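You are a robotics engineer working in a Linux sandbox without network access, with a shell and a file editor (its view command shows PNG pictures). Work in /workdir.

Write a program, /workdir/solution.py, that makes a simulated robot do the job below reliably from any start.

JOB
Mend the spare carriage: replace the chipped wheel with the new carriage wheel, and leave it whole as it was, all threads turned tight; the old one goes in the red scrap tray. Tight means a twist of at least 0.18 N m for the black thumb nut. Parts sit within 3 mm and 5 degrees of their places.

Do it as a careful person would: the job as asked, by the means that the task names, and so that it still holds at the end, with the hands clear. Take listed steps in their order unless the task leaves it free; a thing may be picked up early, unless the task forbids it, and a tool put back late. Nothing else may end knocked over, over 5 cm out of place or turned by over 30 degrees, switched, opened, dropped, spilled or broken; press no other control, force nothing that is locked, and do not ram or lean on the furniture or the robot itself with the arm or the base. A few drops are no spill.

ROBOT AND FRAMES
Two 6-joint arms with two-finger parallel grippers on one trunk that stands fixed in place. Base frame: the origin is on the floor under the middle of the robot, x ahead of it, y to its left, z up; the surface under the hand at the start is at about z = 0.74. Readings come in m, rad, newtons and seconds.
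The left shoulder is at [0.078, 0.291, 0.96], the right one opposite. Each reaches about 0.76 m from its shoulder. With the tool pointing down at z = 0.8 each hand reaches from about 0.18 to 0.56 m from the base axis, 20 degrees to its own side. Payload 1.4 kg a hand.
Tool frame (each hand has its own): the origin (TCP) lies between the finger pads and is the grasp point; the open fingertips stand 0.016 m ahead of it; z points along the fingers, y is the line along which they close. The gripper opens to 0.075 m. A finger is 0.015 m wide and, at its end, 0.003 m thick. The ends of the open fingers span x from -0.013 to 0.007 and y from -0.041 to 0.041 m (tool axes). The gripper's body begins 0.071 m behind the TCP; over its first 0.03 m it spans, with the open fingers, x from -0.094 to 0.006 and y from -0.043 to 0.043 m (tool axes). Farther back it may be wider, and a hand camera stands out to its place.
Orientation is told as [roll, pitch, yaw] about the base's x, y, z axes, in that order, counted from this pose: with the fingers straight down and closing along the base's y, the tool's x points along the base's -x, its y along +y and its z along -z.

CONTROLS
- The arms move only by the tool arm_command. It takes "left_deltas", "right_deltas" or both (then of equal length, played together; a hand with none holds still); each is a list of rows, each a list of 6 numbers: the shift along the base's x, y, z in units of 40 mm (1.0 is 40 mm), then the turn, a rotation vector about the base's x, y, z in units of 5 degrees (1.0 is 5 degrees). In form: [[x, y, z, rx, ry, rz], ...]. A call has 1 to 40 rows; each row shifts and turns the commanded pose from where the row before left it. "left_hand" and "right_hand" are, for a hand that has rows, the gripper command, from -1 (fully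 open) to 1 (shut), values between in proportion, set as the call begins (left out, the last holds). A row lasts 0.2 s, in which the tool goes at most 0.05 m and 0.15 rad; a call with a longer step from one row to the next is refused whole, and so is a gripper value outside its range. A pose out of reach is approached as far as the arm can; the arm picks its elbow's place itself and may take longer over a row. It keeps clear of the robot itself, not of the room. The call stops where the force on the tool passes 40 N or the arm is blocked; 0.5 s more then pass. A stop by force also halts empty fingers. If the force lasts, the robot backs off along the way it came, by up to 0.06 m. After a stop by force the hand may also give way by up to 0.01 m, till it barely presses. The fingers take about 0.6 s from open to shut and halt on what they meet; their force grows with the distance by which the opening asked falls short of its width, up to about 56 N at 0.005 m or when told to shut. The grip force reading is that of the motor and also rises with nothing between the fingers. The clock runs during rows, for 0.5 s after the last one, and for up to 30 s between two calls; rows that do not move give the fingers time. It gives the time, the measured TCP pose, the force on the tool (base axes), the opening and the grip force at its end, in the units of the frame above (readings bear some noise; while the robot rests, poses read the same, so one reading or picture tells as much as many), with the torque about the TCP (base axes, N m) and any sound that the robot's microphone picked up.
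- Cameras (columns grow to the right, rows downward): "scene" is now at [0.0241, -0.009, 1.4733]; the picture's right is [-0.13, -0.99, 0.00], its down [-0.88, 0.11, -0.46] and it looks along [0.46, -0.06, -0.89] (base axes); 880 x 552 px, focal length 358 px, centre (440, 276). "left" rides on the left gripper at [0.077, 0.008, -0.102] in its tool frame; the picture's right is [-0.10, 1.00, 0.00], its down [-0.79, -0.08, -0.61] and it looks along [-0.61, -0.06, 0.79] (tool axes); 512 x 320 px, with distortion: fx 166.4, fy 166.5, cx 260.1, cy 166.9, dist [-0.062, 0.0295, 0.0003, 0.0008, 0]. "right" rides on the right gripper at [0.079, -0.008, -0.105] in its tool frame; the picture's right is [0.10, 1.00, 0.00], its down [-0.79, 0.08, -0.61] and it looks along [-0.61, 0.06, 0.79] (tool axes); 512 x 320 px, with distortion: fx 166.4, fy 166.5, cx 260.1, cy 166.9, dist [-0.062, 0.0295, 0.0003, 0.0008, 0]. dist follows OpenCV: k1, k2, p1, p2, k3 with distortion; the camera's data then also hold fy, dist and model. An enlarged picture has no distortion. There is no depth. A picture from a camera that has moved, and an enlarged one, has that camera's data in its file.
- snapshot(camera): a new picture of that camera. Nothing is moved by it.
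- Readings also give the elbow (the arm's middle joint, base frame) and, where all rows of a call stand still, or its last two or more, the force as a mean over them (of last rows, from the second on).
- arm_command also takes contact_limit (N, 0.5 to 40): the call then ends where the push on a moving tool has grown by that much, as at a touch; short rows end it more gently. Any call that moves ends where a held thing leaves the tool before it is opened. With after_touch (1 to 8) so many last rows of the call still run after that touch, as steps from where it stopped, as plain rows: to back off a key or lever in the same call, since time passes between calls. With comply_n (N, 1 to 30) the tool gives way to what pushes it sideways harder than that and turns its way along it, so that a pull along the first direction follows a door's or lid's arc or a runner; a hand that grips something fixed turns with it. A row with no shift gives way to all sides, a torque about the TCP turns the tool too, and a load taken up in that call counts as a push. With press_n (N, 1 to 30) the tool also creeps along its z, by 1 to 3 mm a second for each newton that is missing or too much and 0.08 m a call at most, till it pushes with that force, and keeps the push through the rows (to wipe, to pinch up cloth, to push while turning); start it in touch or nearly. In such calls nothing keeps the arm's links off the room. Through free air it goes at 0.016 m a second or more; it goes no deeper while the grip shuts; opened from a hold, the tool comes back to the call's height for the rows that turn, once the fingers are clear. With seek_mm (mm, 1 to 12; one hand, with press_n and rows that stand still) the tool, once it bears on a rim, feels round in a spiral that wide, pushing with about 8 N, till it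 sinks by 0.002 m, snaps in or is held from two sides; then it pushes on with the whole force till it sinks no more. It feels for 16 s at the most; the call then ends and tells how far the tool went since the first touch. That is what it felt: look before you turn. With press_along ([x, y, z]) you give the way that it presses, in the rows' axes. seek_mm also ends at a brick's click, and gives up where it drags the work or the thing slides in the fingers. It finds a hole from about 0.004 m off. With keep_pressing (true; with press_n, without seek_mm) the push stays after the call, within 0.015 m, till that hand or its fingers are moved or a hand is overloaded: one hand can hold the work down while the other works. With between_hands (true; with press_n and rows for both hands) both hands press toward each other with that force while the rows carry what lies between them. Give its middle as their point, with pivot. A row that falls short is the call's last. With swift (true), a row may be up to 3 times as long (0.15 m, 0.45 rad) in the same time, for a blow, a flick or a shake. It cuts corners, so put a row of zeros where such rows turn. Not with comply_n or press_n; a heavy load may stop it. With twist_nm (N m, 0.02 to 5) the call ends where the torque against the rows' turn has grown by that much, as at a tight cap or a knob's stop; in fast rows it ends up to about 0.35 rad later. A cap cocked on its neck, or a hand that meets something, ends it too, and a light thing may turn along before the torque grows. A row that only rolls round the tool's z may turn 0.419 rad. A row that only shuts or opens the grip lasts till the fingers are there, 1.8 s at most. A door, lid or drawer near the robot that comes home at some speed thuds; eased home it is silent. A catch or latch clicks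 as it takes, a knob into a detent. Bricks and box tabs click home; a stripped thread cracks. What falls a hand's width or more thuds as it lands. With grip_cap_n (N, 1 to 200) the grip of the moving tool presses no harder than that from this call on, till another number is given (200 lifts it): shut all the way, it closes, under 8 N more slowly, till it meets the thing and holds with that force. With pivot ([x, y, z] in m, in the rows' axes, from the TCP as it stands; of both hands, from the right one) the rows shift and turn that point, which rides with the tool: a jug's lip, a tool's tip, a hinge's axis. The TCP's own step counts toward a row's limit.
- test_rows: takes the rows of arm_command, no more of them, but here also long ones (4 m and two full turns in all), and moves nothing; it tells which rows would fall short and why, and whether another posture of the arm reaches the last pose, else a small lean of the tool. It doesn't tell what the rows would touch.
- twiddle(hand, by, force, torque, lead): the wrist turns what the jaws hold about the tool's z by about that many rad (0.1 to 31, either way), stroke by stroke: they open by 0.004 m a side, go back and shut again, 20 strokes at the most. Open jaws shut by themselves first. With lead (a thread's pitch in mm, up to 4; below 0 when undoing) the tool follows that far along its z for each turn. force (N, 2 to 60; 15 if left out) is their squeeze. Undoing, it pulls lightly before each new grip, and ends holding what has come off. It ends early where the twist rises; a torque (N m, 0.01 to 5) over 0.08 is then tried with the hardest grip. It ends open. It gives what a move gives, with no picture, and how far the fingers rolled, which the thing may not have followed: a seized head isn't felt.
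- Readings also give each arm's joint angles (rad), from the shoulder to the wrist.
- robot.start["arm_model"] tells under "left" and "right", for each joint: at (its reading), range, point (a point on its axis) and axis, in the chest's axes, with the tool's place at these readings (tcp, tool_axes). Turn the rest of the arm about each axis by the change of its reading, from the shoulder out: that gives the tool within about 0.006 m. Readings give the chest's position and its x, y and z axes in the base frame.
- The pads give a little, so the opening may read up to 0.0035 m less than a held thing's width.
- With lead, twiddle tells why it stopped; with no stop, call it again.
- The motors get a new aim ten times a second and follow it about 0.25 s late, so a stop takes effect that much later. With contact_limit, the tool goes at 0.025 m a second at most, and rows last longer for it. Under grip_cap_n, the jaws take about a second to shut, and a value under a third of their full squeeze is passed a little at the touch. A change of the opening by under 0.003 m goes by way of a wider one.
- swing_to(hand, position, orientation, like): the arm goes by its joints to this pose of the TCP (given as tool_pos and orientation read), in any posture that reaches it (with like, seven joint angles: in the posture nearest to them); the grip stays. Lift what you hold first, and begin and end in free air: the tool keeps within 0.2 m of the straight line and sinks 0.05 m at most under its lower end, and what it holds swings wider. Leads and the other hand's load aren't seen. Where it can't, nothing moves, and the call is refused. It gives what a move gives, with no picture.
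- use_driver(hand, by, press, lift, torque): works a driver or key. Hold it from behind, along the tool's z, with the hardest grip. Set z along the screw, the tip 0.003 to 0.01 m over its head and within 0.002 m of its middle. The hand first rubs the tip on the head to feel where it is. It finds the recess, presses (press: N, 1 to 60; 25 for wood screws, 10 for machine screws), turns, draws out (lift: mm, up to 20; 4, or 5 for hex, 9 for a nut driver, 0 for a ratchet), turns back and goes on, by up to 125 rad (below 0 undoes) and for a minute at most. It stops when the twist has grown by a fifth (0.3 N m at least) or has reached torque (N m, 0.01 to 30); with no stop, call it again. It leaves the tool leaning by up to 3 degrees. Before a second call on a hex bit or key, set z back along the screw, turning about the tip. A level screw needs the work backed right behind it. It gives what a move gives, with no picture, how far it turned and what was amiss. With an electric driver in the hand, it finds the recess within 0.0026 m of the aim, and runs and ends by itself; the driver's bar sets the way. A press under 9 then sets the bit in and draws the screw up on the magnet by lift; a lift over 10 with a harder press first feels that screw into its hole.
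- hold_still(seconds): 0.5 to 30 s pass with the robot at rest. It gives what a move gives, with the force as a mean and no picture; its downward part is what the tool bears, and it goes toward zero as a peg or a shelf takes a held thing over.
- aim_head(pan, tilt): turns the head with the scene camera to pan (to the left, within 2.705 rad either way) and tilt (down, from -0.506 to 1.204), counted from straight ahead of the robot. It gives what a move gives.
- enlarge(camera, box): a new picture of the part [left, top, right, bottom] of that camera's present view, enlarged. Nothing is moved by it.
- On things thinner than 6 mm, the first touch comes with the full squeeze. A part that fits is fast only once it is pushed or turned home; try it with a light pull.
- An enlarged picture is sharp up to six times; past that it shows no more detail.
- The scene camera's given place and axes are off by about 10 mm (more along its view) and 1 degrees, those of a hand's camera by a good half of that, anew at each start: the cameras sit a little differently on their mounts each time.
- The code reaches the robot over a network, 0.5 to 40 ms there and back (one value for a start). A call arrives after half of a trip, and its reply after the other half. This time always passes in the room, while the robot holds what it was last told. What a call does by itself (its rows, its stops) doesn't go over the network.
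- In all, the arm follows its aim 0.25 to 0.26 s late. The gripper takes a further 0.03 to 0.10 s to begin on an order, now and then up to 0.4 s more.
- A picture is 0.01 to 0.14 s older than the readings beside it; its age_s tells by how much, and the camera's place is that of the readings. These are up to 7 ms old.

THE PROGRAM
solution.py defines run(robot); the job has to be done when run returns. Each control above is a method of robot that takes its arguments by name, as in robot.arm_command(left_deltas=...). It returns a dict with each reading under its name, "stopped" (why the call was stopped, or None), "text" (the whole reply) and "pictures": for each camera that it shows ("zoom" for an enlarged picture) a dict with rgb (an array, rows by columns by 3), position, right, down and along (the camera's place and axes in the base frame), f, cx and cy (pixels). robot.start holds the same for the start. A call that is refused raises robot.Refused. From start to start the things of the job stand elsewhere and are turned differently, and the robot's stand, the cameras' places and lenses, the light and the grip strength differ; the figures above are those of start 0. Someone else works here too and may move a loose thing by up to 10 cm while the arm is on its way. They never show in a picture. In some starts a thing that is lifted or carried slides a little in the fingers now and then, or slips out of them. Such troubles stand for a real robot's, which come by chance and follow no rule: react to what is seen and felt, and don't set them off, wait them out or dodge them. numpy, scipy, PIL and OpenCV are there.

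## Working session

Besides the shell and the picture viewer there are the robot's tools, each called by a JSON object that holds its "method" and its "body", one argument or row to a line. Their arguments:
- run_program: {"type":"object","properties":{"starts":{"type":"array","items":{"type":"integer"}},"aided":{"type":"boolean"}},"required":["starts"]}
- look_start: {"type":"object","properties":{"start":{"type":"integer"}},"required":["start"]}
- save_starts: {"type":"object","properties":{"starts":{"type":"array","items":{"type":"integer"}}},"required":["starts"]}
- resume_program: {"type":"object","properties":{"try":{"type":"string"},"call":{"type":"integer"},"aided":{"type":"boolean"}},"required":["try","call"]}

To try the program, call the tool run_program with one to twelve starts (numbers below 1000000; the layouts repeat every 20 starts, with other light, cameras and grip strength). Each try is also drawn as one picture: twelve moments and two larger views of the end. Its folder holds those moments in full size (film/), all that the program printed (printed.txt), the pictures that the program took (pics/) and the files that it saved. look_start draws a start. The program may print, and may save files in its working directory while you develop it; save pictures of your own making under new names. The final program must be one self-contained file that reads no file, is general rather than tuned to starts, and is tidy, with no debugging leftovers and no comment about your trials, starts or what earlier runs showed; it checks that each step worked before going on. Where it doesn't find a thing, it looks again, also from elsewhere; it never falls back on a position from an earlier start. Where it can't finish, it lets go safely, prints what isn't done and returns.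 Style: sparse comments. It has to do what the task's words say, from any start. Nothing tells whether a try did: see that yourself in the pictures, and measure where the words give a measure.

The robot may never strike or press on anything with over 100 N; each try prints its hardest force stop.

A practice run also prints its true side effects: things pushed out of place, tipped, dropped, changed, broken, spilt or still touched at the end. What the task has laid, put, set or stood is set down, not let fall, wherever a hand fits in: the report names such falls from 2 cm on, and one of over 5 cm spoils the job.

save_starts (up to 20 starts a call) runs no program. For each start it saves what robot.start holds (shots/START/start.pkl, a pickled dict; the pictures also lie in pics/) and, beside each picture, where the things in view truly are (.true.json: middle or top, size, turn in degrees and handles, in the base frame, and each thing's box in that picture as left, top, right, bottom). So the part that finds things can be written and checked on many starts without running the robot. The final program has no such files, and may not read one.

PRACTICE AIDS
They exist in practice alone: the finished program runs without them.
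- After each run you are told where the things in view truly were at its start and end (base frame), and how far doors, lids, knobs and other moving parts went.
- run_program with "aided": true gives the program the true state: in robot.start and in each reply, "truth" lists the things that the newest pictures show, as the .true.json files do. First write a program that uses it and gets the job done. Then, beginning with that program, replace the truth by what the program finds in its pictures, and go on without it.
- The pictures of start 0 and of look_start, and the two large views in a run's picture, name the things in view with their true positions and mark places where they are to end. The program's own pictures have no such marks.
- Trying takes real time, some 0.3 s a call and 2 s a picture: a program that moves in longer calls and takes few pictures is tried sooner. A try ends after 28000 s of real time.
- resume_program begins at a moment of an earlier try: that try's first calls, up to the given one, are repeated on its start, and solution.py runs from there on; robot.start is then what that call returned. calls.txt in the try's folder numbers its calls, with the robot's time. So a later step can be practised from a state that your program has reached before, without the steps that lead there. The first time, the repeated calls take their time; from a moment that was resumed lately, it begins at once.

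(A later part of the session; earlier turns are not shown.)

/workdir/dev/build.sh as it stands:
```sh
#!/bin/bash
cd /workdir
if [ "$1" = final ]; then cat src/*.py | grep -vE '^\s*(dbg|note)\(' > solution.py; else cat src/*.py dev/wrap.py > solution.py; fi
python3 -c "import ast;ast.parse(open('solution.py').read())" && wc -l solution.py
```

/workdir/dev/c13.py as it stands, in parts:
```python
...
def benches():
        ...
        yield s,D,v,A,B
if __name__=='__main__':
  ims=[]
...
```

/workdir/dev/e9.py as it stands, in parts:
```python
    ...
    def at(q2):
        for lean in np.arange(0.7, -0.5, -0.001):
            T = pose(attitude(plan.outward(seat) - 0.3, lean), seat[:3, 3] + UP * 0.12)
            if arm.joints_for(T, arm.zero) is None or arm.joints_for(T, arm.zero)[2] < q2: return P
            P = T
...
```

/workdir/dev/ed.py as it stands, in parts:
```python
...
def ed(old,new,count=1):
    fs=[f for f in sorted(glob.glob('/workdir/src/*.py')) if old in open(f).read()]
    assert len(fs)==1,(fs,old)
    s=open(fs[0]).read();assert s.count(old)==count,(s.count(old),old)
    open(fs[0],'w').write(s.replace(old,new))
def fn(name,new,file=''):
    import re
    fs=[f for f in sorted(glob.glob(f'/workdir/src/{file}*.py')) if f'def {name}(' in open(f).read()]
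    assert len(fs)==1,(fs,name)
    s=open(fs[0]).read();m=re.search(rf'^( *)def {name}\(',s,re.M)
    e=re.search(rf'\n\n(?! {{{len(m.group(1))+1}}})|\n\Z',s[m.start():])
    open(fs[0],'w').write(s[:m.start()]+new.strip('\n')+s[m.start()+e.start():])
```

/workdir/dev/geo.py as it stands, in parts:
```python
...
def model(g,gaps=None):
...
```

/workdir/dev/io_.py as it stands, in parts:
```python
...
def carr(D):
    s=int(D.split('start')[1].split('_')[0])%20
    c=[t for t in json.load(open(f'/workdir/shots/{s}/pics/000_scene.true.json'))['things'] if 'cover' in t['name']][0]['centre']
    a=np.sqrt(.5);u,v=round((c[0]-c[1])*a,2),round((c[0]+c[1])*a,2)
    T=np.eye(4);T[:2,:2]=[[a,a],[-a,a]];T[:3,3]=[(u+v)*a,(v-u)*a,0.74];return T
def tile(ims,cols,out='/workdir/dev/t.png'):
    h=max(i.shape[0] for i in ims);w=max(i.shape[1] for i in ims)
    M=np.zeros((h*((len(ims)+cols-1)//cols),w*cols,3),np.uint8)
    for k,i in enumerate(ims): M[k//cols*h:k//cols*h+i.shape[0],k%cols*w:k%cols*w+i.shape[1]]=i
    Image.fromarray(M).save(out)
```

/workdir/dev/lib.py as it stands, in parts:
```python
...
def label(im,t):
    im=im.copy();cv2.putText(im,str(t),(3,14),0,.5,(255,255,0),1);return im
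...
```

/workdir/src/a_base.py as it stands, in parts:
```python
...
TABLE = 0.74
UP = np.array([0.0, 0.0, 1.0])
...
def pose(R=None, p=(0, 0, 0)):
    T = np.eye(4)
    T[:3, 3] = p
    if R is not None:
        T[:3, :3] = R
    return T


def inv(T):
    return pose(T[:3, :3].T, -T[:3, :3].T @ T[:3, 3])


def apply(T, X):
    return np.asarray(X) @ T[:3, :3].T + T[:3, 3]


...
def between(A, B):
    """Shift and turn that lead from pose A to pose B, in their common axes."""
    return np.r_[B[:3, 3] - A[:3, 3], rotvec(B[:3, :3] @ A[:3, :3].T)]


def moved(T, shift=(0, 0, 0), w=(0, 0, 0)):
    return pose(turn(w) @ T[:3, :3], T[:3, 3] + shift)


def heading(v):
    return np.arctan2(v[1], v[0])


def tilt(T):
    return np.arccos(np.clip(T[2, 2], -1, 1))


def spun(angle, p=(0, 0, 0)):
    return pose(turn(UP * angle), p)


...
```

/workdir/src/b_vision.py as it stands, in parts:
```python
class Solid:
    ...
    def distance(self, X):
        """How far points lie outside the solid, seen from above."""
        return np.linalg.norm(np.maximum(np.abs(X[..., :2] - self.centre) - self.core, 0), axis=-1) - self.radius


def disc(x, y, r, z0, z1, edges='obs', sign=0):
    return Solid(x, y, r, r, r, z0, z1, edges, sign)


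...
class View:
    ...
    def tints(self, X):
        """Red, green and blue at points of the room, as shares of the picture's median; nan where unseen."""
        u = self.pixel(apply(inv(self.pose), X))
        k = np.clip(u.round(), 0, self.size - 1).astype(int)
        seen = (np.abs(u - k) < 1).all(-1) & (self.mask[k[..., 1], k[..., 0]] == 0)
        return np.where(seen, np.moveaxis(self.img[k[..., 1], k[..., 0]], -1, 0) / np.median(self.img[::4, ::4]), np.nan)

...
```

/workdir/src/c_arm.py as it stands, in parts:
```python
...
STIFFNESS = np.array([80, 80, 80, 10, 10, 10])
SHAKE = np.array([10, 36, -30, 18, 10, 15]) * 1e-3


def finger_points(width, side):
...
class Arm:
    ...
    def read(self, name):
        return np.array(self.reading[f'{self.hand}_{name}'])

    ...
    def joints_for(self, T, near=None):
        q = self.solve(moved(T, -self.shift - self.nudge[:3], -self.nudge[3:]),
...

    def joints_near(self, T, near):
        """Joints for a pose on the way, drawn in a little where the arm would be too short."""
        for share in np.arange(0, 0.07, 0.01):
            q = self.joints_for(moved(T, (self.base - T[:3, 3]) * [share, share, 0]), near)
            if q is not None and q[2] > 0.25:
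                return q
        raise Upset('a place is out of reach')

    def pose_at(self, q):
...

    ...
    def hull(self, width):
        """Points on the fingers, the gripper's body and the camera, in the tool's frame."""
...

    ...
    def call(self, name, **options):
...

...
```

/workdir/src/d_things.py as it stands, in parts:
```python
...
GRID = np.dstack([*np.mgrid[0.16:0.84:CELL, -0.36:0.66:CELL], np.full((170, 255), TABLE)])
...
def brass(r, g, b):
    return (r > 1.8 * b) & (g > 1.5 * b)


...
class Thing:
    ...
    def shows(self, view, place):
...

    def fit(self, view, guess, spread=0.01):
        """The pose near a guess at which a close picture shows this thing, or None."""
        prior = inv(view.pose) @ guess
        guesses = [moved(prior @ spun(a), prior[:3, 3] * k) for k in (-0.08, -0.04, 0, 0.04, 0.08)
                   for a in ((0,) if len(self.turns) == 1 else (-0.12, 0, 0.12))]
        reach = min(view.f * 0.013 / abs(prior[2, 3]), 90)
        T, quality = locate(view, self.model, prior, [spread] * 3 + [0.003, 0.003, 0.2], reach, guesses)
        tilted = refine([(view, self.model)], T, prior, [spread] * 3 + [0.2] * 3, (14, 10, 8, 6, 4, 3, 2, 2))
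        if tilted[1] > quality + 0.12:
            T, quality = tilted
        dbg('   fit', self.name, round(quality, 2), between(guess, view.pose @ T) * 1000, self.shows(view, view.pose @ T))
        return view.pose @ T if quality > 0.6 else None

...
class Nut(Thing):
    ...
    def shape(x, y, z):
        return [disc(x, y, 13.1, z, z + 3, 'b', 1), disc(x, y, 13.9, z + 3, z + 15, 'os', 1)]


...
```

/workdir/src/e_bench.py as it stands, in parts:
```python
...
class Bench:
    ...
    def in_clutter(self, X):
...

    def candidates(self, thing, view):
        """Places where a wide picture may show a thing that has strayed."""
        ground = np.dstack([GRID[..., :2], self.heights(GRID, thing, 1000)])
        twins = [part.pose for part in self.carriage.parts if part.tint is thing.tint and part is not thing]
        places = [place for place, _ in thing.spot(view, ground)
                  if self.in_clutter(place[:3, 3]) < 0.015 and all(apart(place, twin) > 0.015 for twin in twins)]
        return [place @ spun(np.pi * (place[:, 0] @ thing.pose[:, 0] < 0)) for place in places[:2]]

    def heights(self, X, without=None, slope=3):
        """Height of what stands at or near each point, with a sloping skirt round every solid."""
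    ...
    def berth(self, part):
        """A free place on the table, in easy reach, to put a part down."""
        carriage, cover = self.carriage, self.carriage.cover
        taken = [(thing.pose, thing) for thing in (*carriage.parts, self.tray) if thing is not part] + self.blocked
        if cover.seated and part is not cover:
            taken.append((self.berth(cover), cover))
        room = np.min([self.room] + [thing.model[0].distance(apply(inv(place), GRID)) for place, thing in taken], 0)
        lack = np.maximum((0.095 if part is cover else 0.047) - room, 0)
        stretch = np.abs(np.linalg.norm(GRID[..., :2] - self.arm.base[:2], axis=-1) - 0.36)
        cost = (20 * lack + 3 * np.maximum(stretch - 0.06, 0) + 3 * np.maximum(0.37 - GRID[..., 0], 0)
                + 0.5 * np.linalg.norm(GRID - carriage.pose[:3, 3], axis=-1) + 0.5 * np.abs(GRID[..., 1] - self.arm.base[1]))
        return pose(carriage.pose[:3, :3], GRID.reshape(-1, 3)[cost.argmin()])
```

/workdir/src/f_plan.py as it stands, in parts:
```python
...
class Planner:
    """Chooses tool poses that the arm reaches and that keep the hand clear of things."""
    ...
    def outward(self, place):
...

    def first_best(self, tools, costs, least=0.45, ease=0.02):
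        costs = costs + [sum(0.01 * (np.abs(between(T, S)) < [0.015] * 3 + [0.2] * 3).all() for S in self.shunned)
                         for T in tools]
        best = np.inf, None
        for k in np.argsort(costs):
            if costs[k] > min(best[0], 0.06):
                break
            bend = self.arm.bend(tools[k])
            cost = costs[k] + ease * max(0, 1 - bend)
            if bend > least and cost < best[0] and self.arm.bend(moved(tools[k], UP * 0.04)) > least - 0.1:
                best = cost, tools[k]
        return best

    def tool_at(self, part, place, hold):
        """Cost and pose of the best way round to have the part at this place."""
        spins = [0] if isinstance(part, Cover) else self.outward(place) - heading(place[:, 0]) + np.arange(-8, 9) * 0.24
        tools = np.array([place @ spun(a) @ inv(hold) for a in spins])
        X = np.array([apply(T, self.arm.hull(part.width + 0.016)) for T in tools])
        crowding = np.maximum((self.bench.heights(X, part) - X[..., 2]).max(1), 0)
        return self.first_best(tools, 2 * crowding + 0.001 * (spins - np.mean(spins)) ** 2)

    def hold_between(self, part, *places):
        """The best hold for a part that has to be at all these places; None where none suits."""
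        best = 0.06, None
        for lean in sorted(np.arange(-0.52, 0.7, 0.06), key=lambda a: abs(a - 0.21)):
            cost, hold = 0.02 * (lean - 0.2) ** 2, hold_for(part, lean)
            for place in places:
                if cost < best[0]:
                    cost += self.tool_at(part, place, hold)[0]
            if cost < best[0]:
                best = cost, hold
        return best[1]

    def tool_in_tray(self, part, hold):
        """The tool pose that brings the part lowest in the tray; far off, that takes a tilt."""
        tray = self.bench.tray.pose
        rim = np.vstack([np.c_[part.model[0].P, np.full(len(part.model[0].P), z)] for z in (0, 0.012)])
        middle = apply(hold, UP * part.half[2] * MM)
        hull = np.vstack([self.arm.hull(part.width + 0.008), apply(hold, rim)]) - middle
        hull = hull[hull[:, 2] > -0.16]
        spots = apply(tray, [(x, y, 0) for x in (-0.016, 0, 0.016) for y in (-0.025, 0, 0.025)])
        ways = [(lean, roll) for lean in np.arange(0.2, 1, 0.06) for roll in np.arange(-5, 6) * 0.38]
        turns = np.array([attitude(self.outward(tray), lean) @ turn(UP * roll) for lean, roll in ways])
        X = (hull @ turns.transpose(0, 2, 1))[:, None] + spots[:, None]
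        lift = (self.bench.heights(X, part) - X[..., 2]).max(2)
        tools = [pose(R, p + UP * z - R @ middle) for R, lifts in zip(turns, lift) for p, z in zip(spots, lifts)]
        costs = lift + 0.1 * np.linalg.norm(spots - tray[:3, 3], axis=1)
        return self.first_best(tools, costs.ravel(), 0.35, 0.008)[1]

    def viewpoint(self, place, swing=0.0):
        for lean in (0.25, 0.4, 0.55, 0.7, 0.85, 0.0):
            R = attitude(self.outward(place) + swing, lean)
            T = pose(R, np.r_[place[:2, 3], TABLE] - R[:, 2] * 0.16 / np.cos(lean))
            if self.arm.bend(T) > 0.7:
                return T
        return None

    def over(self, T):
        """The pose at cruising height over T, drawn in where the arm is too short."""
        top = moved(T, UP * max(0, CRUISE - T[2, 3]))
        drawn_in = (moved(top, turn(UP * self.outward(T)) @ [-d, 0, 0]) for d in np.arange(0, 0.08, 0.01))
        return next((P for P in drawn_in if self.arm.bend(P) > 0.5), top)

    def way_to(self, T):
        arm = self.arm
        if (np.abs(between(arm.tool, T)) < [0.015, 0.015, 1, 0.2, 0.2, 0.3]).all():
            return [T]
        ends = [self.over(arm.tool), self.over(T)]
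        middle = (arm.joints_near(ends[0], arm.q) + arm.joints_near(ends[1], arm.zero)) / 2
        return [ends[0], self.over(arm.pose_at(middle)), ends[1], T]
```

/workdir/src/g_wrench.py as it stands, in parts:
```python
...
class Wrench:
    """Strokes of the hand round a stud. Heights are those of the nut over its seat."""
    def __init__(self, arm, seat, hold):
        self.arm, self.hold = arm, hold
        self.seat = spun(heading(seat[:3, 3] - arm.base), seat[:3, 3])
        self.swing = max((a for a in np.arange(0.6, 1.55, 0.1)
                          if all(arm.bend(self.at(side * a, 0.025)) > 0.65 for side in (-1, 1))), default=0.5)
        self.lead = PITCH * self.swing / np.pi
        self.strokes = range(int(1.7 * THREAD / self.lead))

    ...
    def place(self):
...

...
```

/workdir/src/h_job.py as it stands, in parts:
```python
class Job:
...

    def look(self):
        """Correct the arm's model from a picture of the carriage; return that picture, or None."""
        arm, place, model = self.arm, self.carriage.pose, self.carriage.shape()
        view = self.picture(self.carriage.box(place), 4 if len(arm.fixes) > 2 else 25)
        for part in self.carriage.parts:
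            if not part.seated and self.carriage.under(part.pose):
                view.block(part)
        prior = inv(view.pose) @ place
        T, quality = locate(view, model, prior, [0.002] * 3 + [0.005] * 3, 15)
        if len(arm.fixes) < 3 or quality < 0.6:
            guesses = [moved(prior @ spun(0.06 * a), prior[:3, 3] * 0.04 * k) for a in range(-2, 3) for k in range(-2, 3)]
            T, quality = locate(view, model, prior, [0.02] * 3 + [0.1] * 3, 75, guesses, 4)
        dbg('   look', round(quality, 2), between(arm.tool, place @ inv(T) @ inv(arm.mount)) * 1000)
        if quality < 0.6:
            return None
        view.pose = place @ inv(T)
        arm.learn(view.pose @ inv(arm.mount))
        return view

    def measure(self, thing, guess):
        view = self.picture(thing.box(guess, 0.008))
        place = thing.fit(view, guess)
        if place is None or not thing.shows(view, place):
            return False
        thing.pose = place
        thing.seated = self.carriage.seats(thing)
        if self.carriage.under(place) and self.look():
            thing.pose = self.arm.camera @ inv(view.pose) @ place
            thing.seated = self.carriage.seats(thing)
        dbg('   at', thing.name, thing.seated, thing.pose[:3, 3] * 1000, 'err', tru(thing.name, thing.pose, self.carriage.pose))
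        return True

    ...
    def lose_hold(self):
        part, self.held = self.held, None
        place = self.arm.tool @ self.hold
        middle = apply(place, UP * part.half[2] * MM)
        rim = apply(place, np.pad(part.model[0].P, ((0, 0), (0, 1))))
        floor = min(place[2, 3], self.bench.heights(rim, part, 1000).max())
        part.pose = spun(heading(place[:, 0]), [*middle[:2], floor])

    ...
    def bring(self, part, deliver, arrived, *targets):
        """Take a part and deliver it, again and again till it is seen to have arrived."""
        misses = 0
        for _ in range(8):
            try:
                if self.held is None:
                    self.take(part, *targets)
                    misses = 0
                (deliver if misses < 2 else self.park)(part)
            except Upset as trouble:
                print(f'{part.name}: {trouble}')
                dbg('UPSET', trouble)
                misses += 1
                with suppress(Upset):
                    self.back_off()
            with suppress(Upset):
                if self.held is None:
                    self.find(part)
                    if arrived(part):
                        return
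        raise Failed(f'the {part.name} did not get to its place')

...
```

```bash
cd /workdir && cat dev/ed.py && python3 - <<'E'
exec(open('dev/ed.py').read())
ed("SHAKE = np.array([10, 36, -30, 18, 10, 15]) * 1e-3\n","SHAKE = np.array([10, 36, -30, 18, 10, 15]) * 1e-3\nBENT = 0.72  # with the elbow straighter than this, the hand strays from its readings\n")
ed("""        for share in np.arange(0, 0.07, 0.01):
            q = self.joints_for(moved(T, (self.base - T[:3, 3]) * [share, share, 0]), near)
            if q is not None and q[2] > 0.25:""","""        for share in np.linspace(0, 0.3, 12) ** 2:
            q = self.joints_for(moved(T, (self.base - T[:3, 3]) * [share, share, 0]), near)
            if q is not None and q[2] > BENT - 0.13:""")
ed("""    return (r > 1.8 * b) & (g > 1.5 * b)
""","""    glaring = (g > 0.95 * r) & (r > 1.2 * b) & (r + g > 2.6)
    return (r > 1.8 * b) & (g > 1.5 * b) | glaring
""")
ed("return [disc(x, y, 13.1, z, z + 3, 'b', 1), disc(x, y, 13.9, z + 3, z + 15, 'os', 1)]",
"""return [disc(x, y, 13.1, z, z + 3, 'b', 1), disc(x, y, 13.9, z + 3, z + 15, 'os', 1),
                disc(x, y, 13.7, z + 15, z + 15, 't')]""")
ed("""        return view.pose @ T if quality > 0.6 else None""","""        return view.pose @ T if quality > (0.55 if self.shows(view, view.pose @ T) else 0.75) else None""")
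ed("if place is None or not thing.shows(view, place):","if place is None:")
ed("rim = apply(place, np.pad(part.model[0].P, ((0, 0), (0, 1))))","underside = apply(place, np.pad(part.model[0].P, ((0, 1), (0, 1))))")
ed("self.bench.heights(rim, part, 1000).max())","self.bench.heights(underside, part, 1000).max())")
fn('first_best','''    def first_best(self, tools, costs, ease=0.03):
        costs = costs + [sum(0.01 * (np.abs(between(T, S)) < [0.015] * 3 + [0.2] * 3).all() for S in self.shunned)
                         for T in tools]
        best = np.inf, None
        for k in np.argsort(costs):
            if costs[k] > min(best[0], 0.08):
                break
            bend = self.arm.bend(tools[k])
            cost = costs[k] + ease * max(0, 1.15 - bend)
            if bend > BENT and cost < best[0] and self.arm.bend(moved(tools[k], UP * 0.04)) > BENT:
                best = cost, tools[k]
        return best
''')
fn('tool_at','''    def tool_at(self, part, place, hold):
        """Cost and pose of the best way round to have the part at this place."""
        spins = [0] if isinstance(part, Cover) else self.outward(place) - heading(place[:, 0]) + np.arange(-8, 9) * 0.24
        tools = np.array([place @ spun(a) @ inv(hold) for a in spins])
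        X = np.array([apply(T, self.arm.hull(part.width + 0.016)) for T in tools])
        crowding = np.maximum((self.bench.heights(X, part) - X[..., 2]).max(1), 0)
        return self.first_best(tools, 2 * crowding + self.bench.risk(X) + 0.001 * (spins - np.mean(spins)) ** 2)
''')
ed("best = 0.06, None","best = 0.12, None")
ed("""        spots = apply(tray, [(x, y, 0) for x in (-0.016, 0, 0.016) for y in (-0.025, 0, 0.025)])
        ways = [(lean, roll) for lean in np.arange(0.2, 1, 0.06) for roll in np.arange(-5, 6) * 0.38]""",
"""        spots = apply(tray, [(0.012 * x, 0.017 * y, 0) for x in range(-2, 3) for y in range(-2, 3)])
        spots = spots[np.linalg.norm(spots - self.arm.base, axis=1).argsort()[:14]]
        ways = [(lean, roll) for lean in np.arange(0.2, 1.1, 0.06) for roll in np.arange(-5, 6) * 0.36]""")
ed("""        costs = lift + 0.1 * np.linalg.norm(spots - tray[:3, 3], axis=1)
        return self.first_best(tools, costs.ravel(), 0.35, 0.008)[1]""","""        costs = lift + 0.15 * np.linalg.norm(spots - tray[:3, 3], axis=1) + self.bench.risk(X + UP * 0.01)
        return self.first_best(tools, costs.ravel(), 0.008)[1]""")
ed("if self.arm.bend(T) > 0.7:","if self.arm.bend(T) > BENT + 0.1:")
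ed("if self.arm.bend(P) > 0.5), top)","if self.arm.bend(P) > BENT), top)")
ed("""        middle = (arm.joints_near(ends[0], arm.q) + arm.joints_near(ends[1], arm.zero)) / 2
""","""        far, near = sorted((arm.joints_near(end, arm.zero) for end in ends), key=lambda q: q[2])
        middle = near + (far - near) * [0.5, 0.2, 0.2, 0.2, 0.5, 0.5]
""")
ed("arm.bend(self.at(side * a, 0.025)) > 0.65","arm.bend(self.at(side * a, 0.025)) > BENT")
ed('''    def candidates(self, thing, view):''','''    def risk(self, X):
        """A cost for sets of points over wide clutter, which may be tall."""
        return 0.1 * np.clip((TABLE + 3 * self.in_clutter(X) - X[..., 2]).max(-1), 0, 0.2)

    def candidates(self, thing, view):''')
ed("""        stretch = np.abs(np.linalg.norm(GRID[..., :2] - self.arm.base[:2], axis=-1) - 0.36)
        cost = (20 * lack + 3""","""        stretch = np.abs(np.linalg.norm(GRID[..., :2] - self.arm.base[:2], axis=-1) - 0.35)
        overhang = self.in_clutter(np.linspace(GRID, carriage.pose[:3, 3], 9)[:6] * 1.2 - 0.2 * self.arm.base).max(0)
        cost = (20 * lack + 3 * np.maximum(overhang - 0.015, 0) + 3""")
ed("""        if quality < 0.6:
            return None
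        view.pose""","""        if quality < 0.6:
            return None
        if wary and len(arm.fixes) > 2 and np.linalg.norm((T - prior)[:3, 3]) > 0.005:
            arm.call('hold_still', seconds=3)
            return self.look(wary=False)
        view.pose""")
ed("def look(self):","def look(self, wary=True):")
ed("""        for _ in range(8):
            try:""","""        for _ in range(10):
            try:""")
E
cat > dev/c16.py <<'E'
exec(open('dev/c13.py').read().split("if __name__")[0])
import time
off=float(sys.argv[1]);ims=[]
for s,D,v,A,B in benches():
    P=Planner(A,B);c=B.carriage
    A.offsets[3]=off;A.shift=(A.home-A.pose_at(A.zero))[:3,3]+(c.pose-carr(D))[:3,3]
    im=np.nan_to_num(np.dstack(v.tints(GRID)))*120;im[...,1]+=40*(B.room>0);im=np.clip(im,0,255).astype(np.uint8).copy()
    def desc(part,place,hold):
        cost,T=P.tool_at(part,place,hold);a=heading(-T[:,0]@spun(P.outward(place)));return ('%.1f/'%a if abs(a)>.5 else '')+'%.0f'%(cost*1000)
    def lean(h): return '%.2f'%np.arctan2(-h[0,2],-h[2,2])
    out=[str(s)];t0=time.time()
    for part in c.nuts+c.collars+[c.cover]:
        b=B.berth(part);h=P.hold_between(part,part.pose,b)
        if part is c.nuts[1] or part is c.cover: out+=[lean(h),desc(part,part.pose,h),desc(part,b,h)]
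        if isinstance(part,Nut): out+=['sw%.1f'%Wrench(A,part.pose,h).swing]
        part.pose=b;part.seated=False
        im[part.model[0].distance(apply(inv(b),GRID))<0]=(255,255,0)
    old=c.wheels[0];h=P.hold_between(old,old.pose);t1=time.time()
    T=P.tool_in_tray(old,h);t2=time.time()
    out+=['| fall %.0f tilt %.0f lean %.2f bend %.2f j6 %.1f'%((apply(T@h,UP*.007)[2]-B.tray.pose[2,3]-.011)*1000,np.degrees(tilt(T@h)),np.pi-tilt(T),A.bend(T),A.joints_for(T,A.zero)[5])+str((apply(inv(B.tray.pose)@T@h,UP*.007)[:2]*1000).round().astype(int)) if T is not None else 'NOTRAY']
    seat=old.pose;old.pose=B.tray.pose
    h=P.hold_between(B.spare,B.spare.pose,seat);out+=['| new',lean(h),desc(B.spare,B.spare.pose,h),desc(B.spare,seat,h),'t %.0f'%(t2-t1)]
    print(' '.join(out).replace('0.','.'))
    ims.append(label(cv2.resize(im[::-1,::-1],None,fx=1.1,fy=1.1),s))
tile(ims,5,f'dev/t{int(off>0)}.png')
E
python3 dev/c16.py -0.13 > /tmp/a & python3 dev/c16.py 0.001 > /tmp/b; wait; cat /tmp/a; echo; cat /tmp/b
```

```text
import glob
def ed(old,new,count=1):
    fs=[f for f in sorted(glob.glob('/workdir/src/*.py')) if old in open(f).read()]
    assert len(fs)==1,(fs,old)
    s=open(fs[0]).read();assert s.count(old)==count,(s.count(old),old)
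    open(fs[0],'w').write(s.replace(old,new))
def fn(name,new,file=''):
    import re
    fs=[f for f in sorted(glob.glob(f'/workdir/src/{file}*.py')) if f'def {name}(' in open(f).read()]
    assert len(fs)==1,(fs,name)
    s=open(fs[0]).read();m=re.search(rf'^( *)def {name}\(',s,re.M)
    e=re.search(rf'\n\n(?! {{{len(m.group(1))+1}}})|\n\Z',s[m.start():])
    open(fs[0],'w').write(s[:m.start()]+new.strip('\n')+s[m.start()+e.start():])
0 sw1.5 .32 0 0 sw1.4 .20 0 -.8/0 | fall 12 tilt 46 lean .68 bend .88 j6 -1.7[0 0] | new .20 0 .7/1 t 2
1 sw1.5 .56 0 0 sw.8 .38 0 -.8/3 | fall 19 tilt 54 lean .86 bend .80 j6 1.7[0 0] | new .26 0 0 t 3
2 sw1.5 .44 0 0 sw1.1 .26 0 -.8/0 | fall 3 tilt 10 lean .38 bend 1.14 j6 .0[0 0] | new .20 0 0 t 2
3 sw1.5 .44 0 0 sw1.1 .26 0 -.8/0 | fall 11 tilt 43 lean .68 bend .97 j6 -1.7[0 0] | new .20 0 0 t 3
4 sw1.5 .32 0 0 sw1.5 .20 0 -.8/0 | fall 7 tilt 23 lean .68 bend .91 j6 -.3[0 0] | new .20 0 .7/1 t 2
5 sw1.5 .50 0 0 sw.8 .32 0 -.7/0 | fall 29 tilt 62 lean .98 bend .79 j6 -1.7[-12   0] | new .32 0 0 t 4
6 sw1.5 .44 0 0 sw1.1 .26 0 -.8/0 | fall 19 tilt 46 lean .98 bend .83 j6 -.4[-24 -17] | new .20 0 0 t 3
7 sw1.5 .32 0 0 sw1.4 .20 0 -.8/0 | fall 10 tilt 35 lean .80 bend .83 j6 -.4[0 0] | new .20 0 .7/1 t 2
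9 sw1.5 .50 0 0 sw.8 .32 0 -.7/0 | fall 7 tilt 24 lean .62 bend 1.07 j6 -.0[0 0] | new .26 0 .7/1 t 3
10 sw1.5 .38 0 0 sw1.2 .20 0 -.9/0 | fall 11 tilt 43 lean .68 bend .94 j6 -1.7[0 0] | new .20 0 0 t 3
11 sw1.5 .50 0 0 sw.8 .32 0 -.8/0 | fall 16 tilt 49 lean .80 bend .83 j6 -1.8[0 0] | new .20 0 .7/1 t 3
12 sw1.5 .44 0 0 sw1.1 .26 0 -.8/0 | fall 19 tilt 51 lean 1.04 bend .78 j6 -.7[-12   0] | new .32 0 0 t 4
13 sw1.5 .50 0 0 sw.8 .32 0 -.8/0 | fall 22 tilt 59 lean .92 bend .77 j6 -1.8[0 0] | new .32 0 0 t 3
14 sw1.5 .50 0 0 sw.8 .32 0 -.8/0 | fall 23 tilt 56 lean .92 bend .84 j6 -1.8[0 0] | new .44 0 0 t 4
15 sw1.5 .32 0 0 sw1.5 .20 0 -.8/0 | fall 1 tilt 3 lean .38 bend 1.06 j6 .0[0 0] | new .32 -.7/1 0 t 2
16 sw1.5 .38 0 0 sw1.2 .20 0 -.8/0 | fall 11 tilt 39 lean .92 bend .82 j6 -.4[-12   0] | new .26 0 0 t 3
17 sw1.5 .56 0 0 sw.8 .38 0 -.8/0 | fall 28 tilt 61 lean .98 bend .74 j6 -1.8[-12   0] | new .26 0 0 t 6
18 sw1.5 .38 0 0 sw1.3 .20 0 -1.0/0 | fall 24 tilt 48 lean .98 bend .72 j6 -.7[-24 -17] | new .14 0 0 t 3
19 sw1.5 .32 0 0 sw1.5 .20 0 -.7/0 | fall 11 tilt 43 lean .68 bend 1.07 j6 -1.8[0 0] | new .20 0 .7/1 t 2

0 sw1.5 .20 0 0 sw1.5 .20 0 -.8/0 | fall 9 tilt 28 lean .68 bend .84 j6 -.7[0 0] | new .32 0 0 t 2
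1 sw1.5 .44 0 0 sw1.0 .26 0 -.8/1 | fall 12 tilt 44 lean .68 bend .82 j6 1.7[0 0] | new .26 0 0 t 2
2 sw1.5 .32 0 0 sw1.5 .20 0 -.8/0 | fall 1 tilt 3 lean .26 bend 1.14 j6 .0[0 0] | new .20 0 0 t 2
3 sw1.5 .32 0 0 sw1.5 .20 0 -.8/0 | fall 11 tilt 40 lean .62 bend 1.16 j6 1.7[0 0] | new .20 0 0 t 2
4 sw1.5 .20 0 0 sw1.5 .20 0 -.8/0 | fall 6 tilt 19 lean .62 bend 1.08 j6 -.3[0 0] | new .14 0 .7/1 t 2
5 sw1.5 .38 0 0 sw1.1 .20 0 -.7/0 | fall 10 tilt 36 lean .92 bend .73 j6 -.4[-12  17] | new .20 0 .7/1 t 2
6 sw1.5 .32 0 0 sw1.5 .20 0 -.8/0 | fall 11 tilt 42 lean .92 bend .83 j6 -.4[-12   0] | new .20 0 0 t 2
7 sw1.5 .20 0 0 sw1.5 .20 0 -.8/0 | fall 10 tilt 35 lean .80 bend 1.15 j6 -.4[0 0] | new .20 0 .7/1 t 2
9 sw1.5 .38 0 0 sw1.1 .20 0 -.7/0 | fall 5 tilt 17 lean .50 bend 1.09 j6 -.0[0 0] | new .20 0 .7/1 t 2
10 sw1.5 .26 0 0 sw1.5 .20 0 -.9/0 | fall 11 tilt 40 lean .62 bend 1.14 j6 -1.7[0 0] | new .20 0 0 t 2
11 sw1.5 .38 0 0 sw1.1 .20 0 -.8/0 | fall 11 tilt 43 lean .68 bend .94 j6 -1.8[0 0] | new .20 0 .7/1 t 2
12 sw1.5 .32 0 0 sw1.5 .20 0 -.8/0 | fall 12 tilt 45 lean .92 bend .80 j6 -.7[0 0] | new .20 0 0 t 2
13 sw1.5 .38 0 0 sw1.1 .20 0 -.8/0 | fall 13 tilt 49 lean .74 bend .82 j6 -1.7[0 0] | new .32 0 0 t 2
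14 sw1.5 .38 0 0 sw1.0 .20 0 -.8/0 | fall 11 tilt 43 lean .68 bend .74 j6 -1.8[0 0] | new .32 0 .7/1 t 2
15 sw1.5 .20 0 0 sw1.5 .20 0 -.8/0 | fall 0 tilt 0 lean .32 bend 1.20 j6 .0[0 0] | new .02 0 .7/1 t 2
16 sw1.5 .26 0 0 sw1.5 .20 0 -.8/0 | fall 10 tilt 36 lean .86 bend .97 j6 -.4[0 0] | new .26 0 0 t 2
17 sw1.5 .44 0 0 sw1.0 .26 0 -.8/0 | fall 12 tilt 42 lean .92 bend .74 j6 -.7[-12   0] | new .26 0 0 t 3
18 sw1.5 .26 0 0 sw1.5 .20 0 -1.0/0 | fall 11 tilt 39 lean .86 bend .81 j6 -.3[-24 -17] | new .20 0 0 t 2
19 sw1.5 .20 0 0 sw1.5 .20 0 -.7/0 | fall 10 tilt 36 lean .56 bend 1.10 j6 -1.7[0 0] | new .20 0 .7/1 t 2
```

```bash
cd /workdir && bash dev/build.sh
```

```text
1371 solution.py
```

{"method": "run_program", "body": {
  "starts": [0,6,11,13,18,21,23,28],
  "aided": true
}}

```text
start 0: the program ran to its end; ended at 1003 s after 446 calls; force stops 0; side effects: none; picture: runs/016_start0/film.png
truly, at the start (base frame, m): carriage wheel middle [0.267, 0.101, 0.747], turned 104.0 degrees; carriage wheel middle [0.426, -0.01, 0.779], turned -45.0 degrees; carriage wheel middle [0.477, 0.041, 0.779], turned -45.0 degrees; carriage wheel middle [0.395, 0.123, 0.779], turned -45.0 degrees; carriage cover plate middle [0.41, 0.057, 0.802], turned -45.0 degrees; black thumb nut middle [0.375, 0.092, 0.81], turned -45.0 degrees; black thumb nut middle [0.445, 0.021, 0.81], turned -45.0 degrees; chipped wheel middle [0.344, 0.072, 0.779], turned -45.0 degrees; red scrap tray top [0.578, -0.086, 0.744], turned -35.0 degrees; letter y cutout middle [0.207, 0.394, 0.748], turned -51.0 degrees; red scrap tray middle [0.578, -0.086, 0.755], turned -35.0 degrees; letter o cutout middle [0.262, 0.448, 0.748], turned -50.0 degrees; letter a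 cutout middle [0.157, 0.444, 0.748], turned -35.0 degrees; letter m cutout middle [0.316, 0.503, 0.748], turned -41.0 degrees; leaflet middle [0.629, 0.36, 0.873], turned -33.0 degrees; letter c cutout middle [0.211, 0.499, 0.748], turned -57.0 degrees
truly, at the end (base frame, m): carriage wheel middle [0.343, 0.072, 0.779], turned 151.0 degrees; carriage wheel middle [0.426, -0.01, 0.779], turned -45.0 degrees; carriage wheel middle [0.477, 0.041, 0.779], turned -45.0 degrees; carriage wheel middle [0.395, 0.123, 0.779], turned -45.0 degrees; carriage cover plate middle [0.41, 0.056, 0.802], turned -45.0 degrees; brass collar middle [0.374, 0.092, 0.797], turned -44.0 degrees; brass collar middle [0.445, 0.021, 0.797], turned -43.0 degrees; black thumb nut middle [0.375, 0.092, 0.81], turned -60.0 degrees; black thumb nut middle [0.445, 0.021, 0.81], turned -81.0 degrees; chipped wheel middle [0.58, -0.088, 0.751], turned -36.0 degrees; red scrap tray top [0.579, -0.083, 0.744], turned -35.0 degrees; letter a cutout middle [0.157, 0.444, 0.748], turned -35.0 degrees; letter c cutout middle [0.211, 0.499, 0.748], turned -57.0 degrees; letter y cutout middle [0.207, 0.394, 0.748], turned -51.0 degrees; letter o cutout middle [0.262, 0.448, 0.748], turned -50.0 degrees; short frame strip middle [0.168, 0.546, 0.746], turned 45.0 degrees
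thumb nut: the thumb nut has moved

start 6: the program ran to its end; ended at 1093 s after 510 calls; force stops 0; side effects: none; picture: runs/016_start6/film.png
truly, at the start (base frame, m): carriage wheel middle [0.4, 0.453, 0.747], turned 11.0 degrees; carriage wheel middle [0.496, 0.061, 0.779], turned -45.0 degrees; carriage wheel middle [0.547, 0.112, 0.779], turned -45.0 degrees; carriage wheel middle [0.465, 0.194, 0.779], turned -45.0 degrees; carriage cover plate middle [0.481, 0.127, 0.802], turned -45.0 degrees; black thumb nut middle [0.445, 0.163, 0.81], turned -45.0 degrees; black thumb nut middle [0.516, 0.092, 0.81], turned -45.0 degrees; chipped wheel middle [0.414, 0.143, 0.779], turned -45.0 degrees; red scrap tray top [0.724, 0.088, 0.744], turned -64.0 degrees; letter y cutout middle [0.278, 0.465, 0.748], turned -51.0 degrees; letter o cutout middle [0.332, 0.519, 0.748], turned -50.0 degrees; letter a cutout middle [0.228, 0.515, 0.748], turned -35.0 degrees; letter c cutout middle [0.282, 0.569, 0.748], turned -57.0 degrees; letter m cutout middle [0.387, 0.574, 0.748], turned -41.0 degrees
truly, at the end (base frame, m): carriage wheel middle [0.414, 0.143, 0.779], turned -9.0 degrees; carriage wheel middle [0.496, 0.061, 0.779], turned -45.0 degrees; carriage wheel middle [0.547, 0.112, 0.779], turned -45.0 degrees; carriage wheel middle [0.465, 0.194, 0.779], turned -45.0 degrees; carriage cover plate middle [0.48, 0.128, 0.802], turned -45.0 degrees; brass collar middle [0.445, 0.163, 0.797], turned -42.0 degrees; brass collar middle [0.515, 0.092, 0.797], turned -66.0 degrees; black thumb nut middle [0.445, 0.163, 0.81], turned -59.0 degrees; black thumb nut middle [0.516, 0.092, 0.81], turned -128.0 degrees; chipped wheel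 middle [0.721, 0.082, 0.751], turned -47.0 degrees; red scrap tray top [0.724, 0.088, 0.744], turned -64.0 degrees; letter a cutout middle [0.228, 0.515, 0.748], turned -35.0 degrees; letter y cutout middle [0.278, 0.465, 0.748], turned -51.0 degrees; letter c cutout middle [0.282, 0.569, 0.748], turned -57.0 degrees; letter o cutout middle [0.332, 0.519, 0.748], turned -50.0 degrees; short frame strip middle [0.239, 0.617, 0.746], turned 45.0 degrees
collar: stopped in row 18 (left hand): the held thing left the tool; the commanded pose is now the measured one

start 11: the program ran to its end; ended at 1026 s after 463 calls; force stops 0; side effects: none; picture: runs/016_start11/film.png
truly, at the start (base frame, m): carriage wheel middle [0.501, 0.233, 0.747], turned -14.0 degrees; carriage wheel middle [0.461, -0.045, 0.779], turned -45.0 degrees; carriage wheel middle [0.512, 0.006, 0.779], turned -45.0 degrees; carriage wheel middle [0.43, 0.088, 0.779], turned -45.0 degrees; carriage cover plate middle [0.445, 0.021, 0.802], turned -45.0 degrees; black thumb nut middle [0.41, 0.057, 0.81], turned -45.0 degrees; black thumb nut middle [0.481, -0.014, 0.81], turned -45.0 degrees; chipped wheel middle [0.379, 0.037, 0.779], turned -45.0 degrees; red scrap tray top [0.588, -0.114, 0.744], turned -39.0 degrees; letter y cutout middle [0.243, 0.359, 0.748], turned -51.0 degrees; letter o cutout middle [0.297, 0.413, 0.748], turned -50.0 degrees; letter a cutout middle [0.192, 0.409, 0.748], turned -35.0 degrees; letter c cutout middle [0.247, 0.463, 0.748], turned -57.0 degrees; letter m cutout middle [0.351, 0.467, 0.748], turned -41.0 degrees; red scrap tray middle [0.588, -0.114, 0.755], turned -39.0 degrees; letter g cutout middle [0.301, 0.518, 0.748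], turned -54.0 degrees
truly, at the end (base frame, m): carriage wheel middle [0.379, 0.037, 0.779], turned -5.0 degrees; carriage wheel middle [0.461, -0.045, 0.779], turned -45.0 degrees; carriage wheel middle [0.512, 0.006, 0.779], turned -45.0 degrees; carriage wheel middle [0.43, 0.088, 0.779], turned -45.0 degrees; carriage cover plate middle [0.445, 0.021, 0.802], turned -45.0 degrees; brass collar middle [0.409, 0.056, 0.797], turned -44.0 degrees; brass collar middle [0.48, -0.015, 0.797], turned -37.0 degrees; black thumb nut middle [0.41, 0.057, 0.81], turned -58.0 degrees; black thumb nut middle [0.481, -0.014, 0.81], turned -117.0 degrees; chipped wheel middle [0.606, -0.12, 0.751], turned -166.0 degrees; red scrap tray top [0.588, -0.114, 0.744], turned -39.0 degrees; letter c cutout middle [0.247, 0.463, 0.748], turned -57.0 degrees; letter a cutout middle [0.192, 0.409, 0.748], turned -35.0 degrees; short frame strip middle [0.204, 0.511, 0.746], turned 45.0 degrees; letter o cutout middle [0.297, 0.413, 0.748], turned -50.0 degrees; letter y cutout middle [0.243, 0.359, 0.748], turned -51.0 degrees

start 13: the program ran to its end; ended at 1336 s after 648 calls; force stops 0; side effects: none; picture: runs/016_start13/film.png
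truly, at the start (base frame, m): carriage wheel middle [0.516, 0.215, 0.747], turned 85.0 degrees; carriage wheel middle [0.461, -0.045, 0.779], turned -45.0 degrees; carriage wheel middle [0.512, 0.006, 0.779], turned -45.0 degrees; carriage wheel middle [0.43, 0.088, 0.779], turned -45.0 degrees; carriage cover plate middle [0.445, 0.021, 0.802], turned -45.0 degrees; black thumb nut middle [0.41, 0.057, 0.81], turned -45.0 degrees; black thumb nut middle [0.481, -0.014, 0.81], turned -45.0 degrees; chipped wheel middle [0.379, 0.037, 0.779], turned -45.0 degrees; red scrap tray top [0.584, -0.149, 0.744], turned -52.0 degrees; letter y cutout middle [0.242, 0.359, 0.748], turned -51.0 degrees; red scrap tray middle [0.584, -0.149, 0.755], turned -52.0 degrees; letter o cutout middle [0.297, 0.413, 0.748], turned -50.0 degrees; letter a cutout middle [0.192, 0.409, 0.748], turned -35.0 degrees; letter c cutout middle [0.247, 0.463, 0.748], turned -57.0 degrees; letter m cutout middle [0.351, 0.467, 0.748], turned -41.0 degrees
truly, at the end (base frame, m): carriage wheel middle [0.379, 0.037, 0.779], turned 97.0 degrees; carriage wheel middle [0.461, -0.045, 0.779], turned -45.0 degrees; carriage wheel middle [0.512, 0.006, 0.779], turned -45.0 degrees; carriage wheel middle [0.43, 0.088, 0.779], turned -45.0 degrees; carriage cover plate middle [0.445, 0.021, 0.802], turned -45.0 degrees; brass collar middle [0.41, 0.056, 0.797], turned -29.0 degrees; brass collar middle [0.482, -0.014, 0.797], turned -34.0 degrees; black thumb nut middle [0.41, 0.057, 0.81], turned -55.0 degrees; black thumb nut middle [0.481, -0.014, 0.81], turned -46.0 degrees; chipped wheel middle [0.608, -0.165, 0.751], turned -172.0 degrees; red scrap tray top [0.584, -0.149, 0.744], turned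 -52.0 degrees; letter a cutout middle [0.192, 0.409, 0.748], turned -35.0 degrees; letter c cutout middle [0.247, 0.463, 0.748], turned -57.0 degrees; short frame strip middle [0.204, 0.511, 0.746], turned 45.0 degrees; letter y cutout middle [0.242, 0.359, 0.748], turned -51.0 degrees; letter o cutout middle [0.297, 0.413, 0.748], turned -50.0 degrees
collar: the collar does not go on
thumb nut: the thumb nut has moved

start 18: the program ran to its end; ended at 1048 s after 486 calls; force stops 0; side effects: none; picture: runs/016_start18/film.png
truly, at the start (base frame, m): carriage wheel middle [0.278, 0.152, 0.747], turned -2.0 degrees; carriage wheel middle [0.461, 0.026, 0.779], turned -45.0 degrees; carriage wheel middle [0.43, 0.158, 0.779], turned -45.0 degrees; carriage cover plate middle [0.445, 0.092, 0.802], turned -45.0 degrees; black thumb nut middle [0.41, 0.127, 0.81], turned -45.0 degrees; black thumb nut middle [0.481, 0.057, 0.81], turned -45.0 degrees; chipped wheel middle [0.379, 0.108, 0.779], turned -45.0 degrees; red scrap tray top [0.711, 0.029, 0.744], turned -44.0 degrees; letter y cutout middle [0.242, 0.429, 0.748], turned -51.0 degrees; letter o cutout middle [0.297, 0.484, 0.748], turned -50.0 degrees; letter a cutout middle [0.192, 0.479, 0.748], turned -35.0 degrees; letter m cutout middle [0.351, 0.538, 0.748], turned -41.0 degrees; letter c cutout middle [0.247, 0.534, 0.748], turned -57.0 degrees; leaflet middle [0.68, 0.414, 0.873], turned -33.0 degrees
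truly, at the end (base frame, m): carriage wheel middle [0.379, 0.108, 0.779], turned 42.0 degrees; carriage wheel middle [0.461, 0.026, 0.779], turned -45.0 degrees; carriage wheel middle [0.512, 0.076, 0.779], turned -45.0 degrees; carriage wheel middle [0.43, 0.158, 0.779], turned -45.0 degrees; carriage cover plate middle [0.445, 0.092, 0.802], turned -45.0 degrees; brass collar middle [0.41, 0.127, 0.797], turned -45.0 degrees; brass collar middle [0.48, 0.057, 0.797], turned -44.0 degrees; black thumb nut middle [0.41, 0.127, 0.81], turned -56.0 degrees; black thumb nut middle [0.481, 0.057, 0.81], turned -47.0 degrees; chipped wheel middle [0.693, 0.026, 0.751], turned -51.0 degrees; red scrap tray top [0.711, 0.029, 0.744], turned -44.0 degrees; letter a cutout middle [0.192, 0.479, 0.748], turned -35.0 degrees; letter y cutout middle [0.242, 0.429, 0.748], turned -51.0 degrees; letter c cutout middle [0.247, 0.534, 0.748], turned -57.0 degrees; letter o cutout middle [0.297, 0.484, 0.748], turned -50.0 degrees; short frame strip middle [0.204, 0.581, 0.746], turned 45.0 degrees

start 21: the program ran to its end; ended at 927 s after 477 calls; force stops 0; side effects: none; picture: runs/016_start21/film.png
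truly, at the start (base frame, m): carriage wheel middle [0.494, 0.24, 0.747], turned -86.0 degrees; carriage wheel middle [0.496, -0.01, 0.779], turned -45.0 degrees; carriage wheel middle [0.547, 0.041, 0.779], turned -45.0 degrees; carriage wheel middle [0.465, 0.123, 0.779], turned -45.0 degrees; carriage cover plate middle [0.481, 0.057, 0.802], turned -45.0 degrees; black thumb nut middle [0.445, 0.092, 0.81], turned -45.0 degrees; black thumb nut middle [0.516, 0.021, 0.81], turned -45.0 degrees; chipped wheel middle [0.414, 0.072, 0.779], turned -45.0 degrees; red scrap tray top [0.656, -0.028, 0.744], turned -25.0 degrees; letter y cutout middle [0.278, 0.394, 0.748], turned -51.0 degrees; letter o cutout middle [0.332, 0.448, 0.748], turned -50.0 degrees; letter a cutout middle [0.228, 0.444, 0.748], turned -35.0 degrees; letter c cutout middle [0.282, 0.499, 0.748], turned -57.0 degrees; letter m cutout middle [0.387, 0.503, 0.748], turned -41.0 degrees; letter g cutout middle [0.337, 0.553, 0.748], turned -54.0 degrees; short frame strip middle [0.239, 0.546, 0.746], turned 45.0 degrees
truly, at the end (base frame, m): carriage wheel middle [0.415, 0.072, 0.779], turned -83.0 degrees; carriage wheel middle [0.496, -0.01, 0.779], turned -45.0 degrees; carriage wheel middle [0.547, 0.041, 0.779], turned -45.0 degrees; carriage wheel middle [0.465, 0.123, 0.779], turned -45.0 degrees; carriage cover plate middle [0.481, 0.056, 0.802], turned -45.0 degrees; brass collar middle [0.445, 0.092, 0.797], turned -45.0 degrees; brass collar middle [0.516, 0.021, 0.797], turned -42.0 degrees; black thumb nut middle [0.388, 0.194, 0.748], turned -46.0 degrees; black thumb nut middle [0.445, 0.394, 0.748], turned -7.0 degrees; chipped wheel middle [0.669, -0.039, 0.751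], turned 9.0 degrees; red scrap tray top [0.655, -0.028, 0.744], turned -25.0 degrees; letter a cutout middle [0.228, 0.444, 0.748], turned -35.0 degrees; letter c cutout middle [0.282, 0.499, 0.748], turned -57.0 degrees; letter y cutout middle [0.278, 0.394, 0.748], turned -51.0 degrees; short frame strip middle [0.239, 0.546, 0.746], turned 45.0 degrees; letter o cutout middle [0.332, 0.448, 0.748], turned -50.0 degrees
thumb nut: the nut has not caught its thread
thumb nut: the nut has not caught its thread
thumb nut: the nut has not caught its thread
thumb nut: the nut has not caught its thread
thumb nut: the nut has not caught its thread
thumb nut: the nut has not caught its thread
thumb nut: the nut has not caught its thread
Stopped: the thumb nut did not get to its place. Not done: screw a thumb nut tight; screw a thumb nut tight.

start 23: the program ran to its end; ended at 996 s after 442 calls; force stops 0; side effects: none; picture: runs/016_start23/film.png
truly, at the start (base frame, m): carriage wheel middle [0.326, 0.105, 0.747], turned -69.0 degrees; carriage wheel middle [0.496, 0.061, 0.779], turned -45.0 degrees; carriage wheel middle [0.465, 0.194, 0.779], turned -45.0 degrees; carriage cover plate middle [0.481, 0.127, 0.802], turned -45.0 degrees; black thumb nut middle [0.445, 0.163, 0.81], turned -45.0 degrees; black thumb nut middle [0.516, 0.092, 0.81], turned -45.0 degrees; chipped wheel middle [0.414, 0.143, 0.779], turned -45.0 degrees; red scrap tray top [0.644, 0.051, 0.744], turned -24.0 degrees; letter y cutout middle [0.278, 0.465, 0.748], turned -51.0 degrees; letter o cutout middle [0.332, 0.519, 0.748], turned -50.0 degrees; letter a cutout middle [0.228, 0.515, 0.748], turned -35.0 degrees; leaflet middle [0.695, 0.371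, 0.873], turned -49.0 degrees; letter c cutout middle [0.282, 0.569, 0.748], turned -57.0 degrees; letter m cutout middle [0.387, 0.573, 0.748], turned -41.0 degrees; red scrap tray middle [0.644, 0.051, 0.755], turned -24.0 degrees
truly, at the end (base frame, m): carriage wheel middle [0.414, 0.143, 0.779], turned -14.0 degrees; carriage wheel middle [0.496, 0.061, 0.779], turned -45.0 degrees; carriage wheel middle [0.547, 0.112, 0.779], turned -45.0 degrees; carriage wheel middle [0.465, 0.194, 0.779], turned -45.0 degrees; carriage cover plate middle [0.481, 0.127, 0.802], turned -45.0 degrees; brass collar middle [0.445, 0.162, 0.797], turned -48.0 degrees; brass collar middle [0.517, 0.092, 0.797], turned -46.0 degrees; black thumb nut middle [0.445, 0.163, 0.81], turned -51.0 degrees; black thumb nut middle [0.516, 0.092, 0.81], turned -50.0 degrees; chipped wheel middle [0.649, 0.047, 0.751], turned -173.0 degrees; red scrap tray top [0.642, 0.053, 0.744], turned -24.0 degrees; letter a cutout middle [0.228, 0.515, 0.748], turned -35.0 degrees; letter y cutout middle [0.278, 0.465, 0.748], turned -51.0 degrees; letter c cutout middle [0.282, 0.569, 0.748], turned -57.0 degrees; letter o cutout middle [0.332, 0.519, 0.748], turned -50.0 degrees; short frame strip middle [0.239, 0.617, 0.746], turned 45.0 degrees

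start 28: the program ran to its end; ended at 1047 s after 469 calls; force stops 0; side effects: none; picture: runs/016_start28/film.png
truly, at the start (base frame, m): carriage wheel middle [0.512, 0.232, 0.747], turned 69.0 degrees; carriage wheel middle [0.461, 0.025, 0.779], turned -45.0 degrees; carriage wheel middle [0.43, 0.158, 0.779], turned -45.0 degrees; carriage cover plate middle [0.445, 0.092, 0.802], turned -45.0 degrees; black thumb nut middle [0.41, 0.127, 0.81], turned -45.0 degrees; black thumb nut middle [0.481, 0.057, 0.81], turned -45.0 degrees; chipped wheel middle [0.379, 0.107, 0.779], turned -45.0 degrees; red scrap tray top [0.655, 0.023, 0.744], turned -52.0 degrees; letter y cutout middle [0.243, 0.429, 0.748], turned -51.0 degrees; letter o cutout middle [0.297, 0.484, 0.748], turned -50.0 degrees; letter a cutout middle [0.192, 0.479, 0.748], turned -35.0 degrees; letter m cutout middle [0.351, 0.538, 0.748], turned -41.0 degrees; letter c cutout middle [0.247, 0.534, 0.748], turned -57.0 degrees; letter g cutout middle [0.301, 0.588, 0.748], turned -54.0 degrees; short frame strip middle [0.204, 0.581, 0.746], turned 45.0 degrees; knurled steel nut middle [0.378, 0.612, 0.748], turned -135.0 degrees
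truly, at the end (base frame, m): carriage wheel middle [0.379, 0.107, 0.779], turned 74.0 degrees; carriage wheel middle [0.461, 0.025, 0.779], turned -45.0 degrees; carriage wheel middle [0.512, 0.076, 0.779], turned -45.0 degrees; carriage wheel middle [0.43, 0.158, 0.779], turned -45.0 degrees; carriage cover plate middle [0.445, 0.092, 0.802], turned -45.0 degrees; brass collar middle [0.41, 0.127, 0.797], turned -45.0 degrees; brass collar middle [0.48, 0.057, 0.797], turned -45.0 degrees; black thumb nut middle [0.41, 0.127, 0.81], turned -58.0 degrees; black thumb nut middle [0.481, 0.057, 0.81], turned -47.0 degrees; chipped wheel middle [0.67, 0.017, 0.751], turned -161.0 degrees; red scrap tray top [0.655, 0.023, 0.744], turned -52.0 degrees; letter a cutout middle [0.192, 0.479, 0.748], turned -35.0 degrees; letter y cutout middle [0.243, 0.429, 0.748], turned -51.0 degrees; letter c cutout middle [0.247, 0.534, 0.748], turned -57.0 degrees; letter o cutout middle [0.297, 0.484, 0.748], turned -50.0 degrees; short frame strip middle [0.204, 0.581, 0.746], turned 45.0 degrees
collar: the collar does not go on
```

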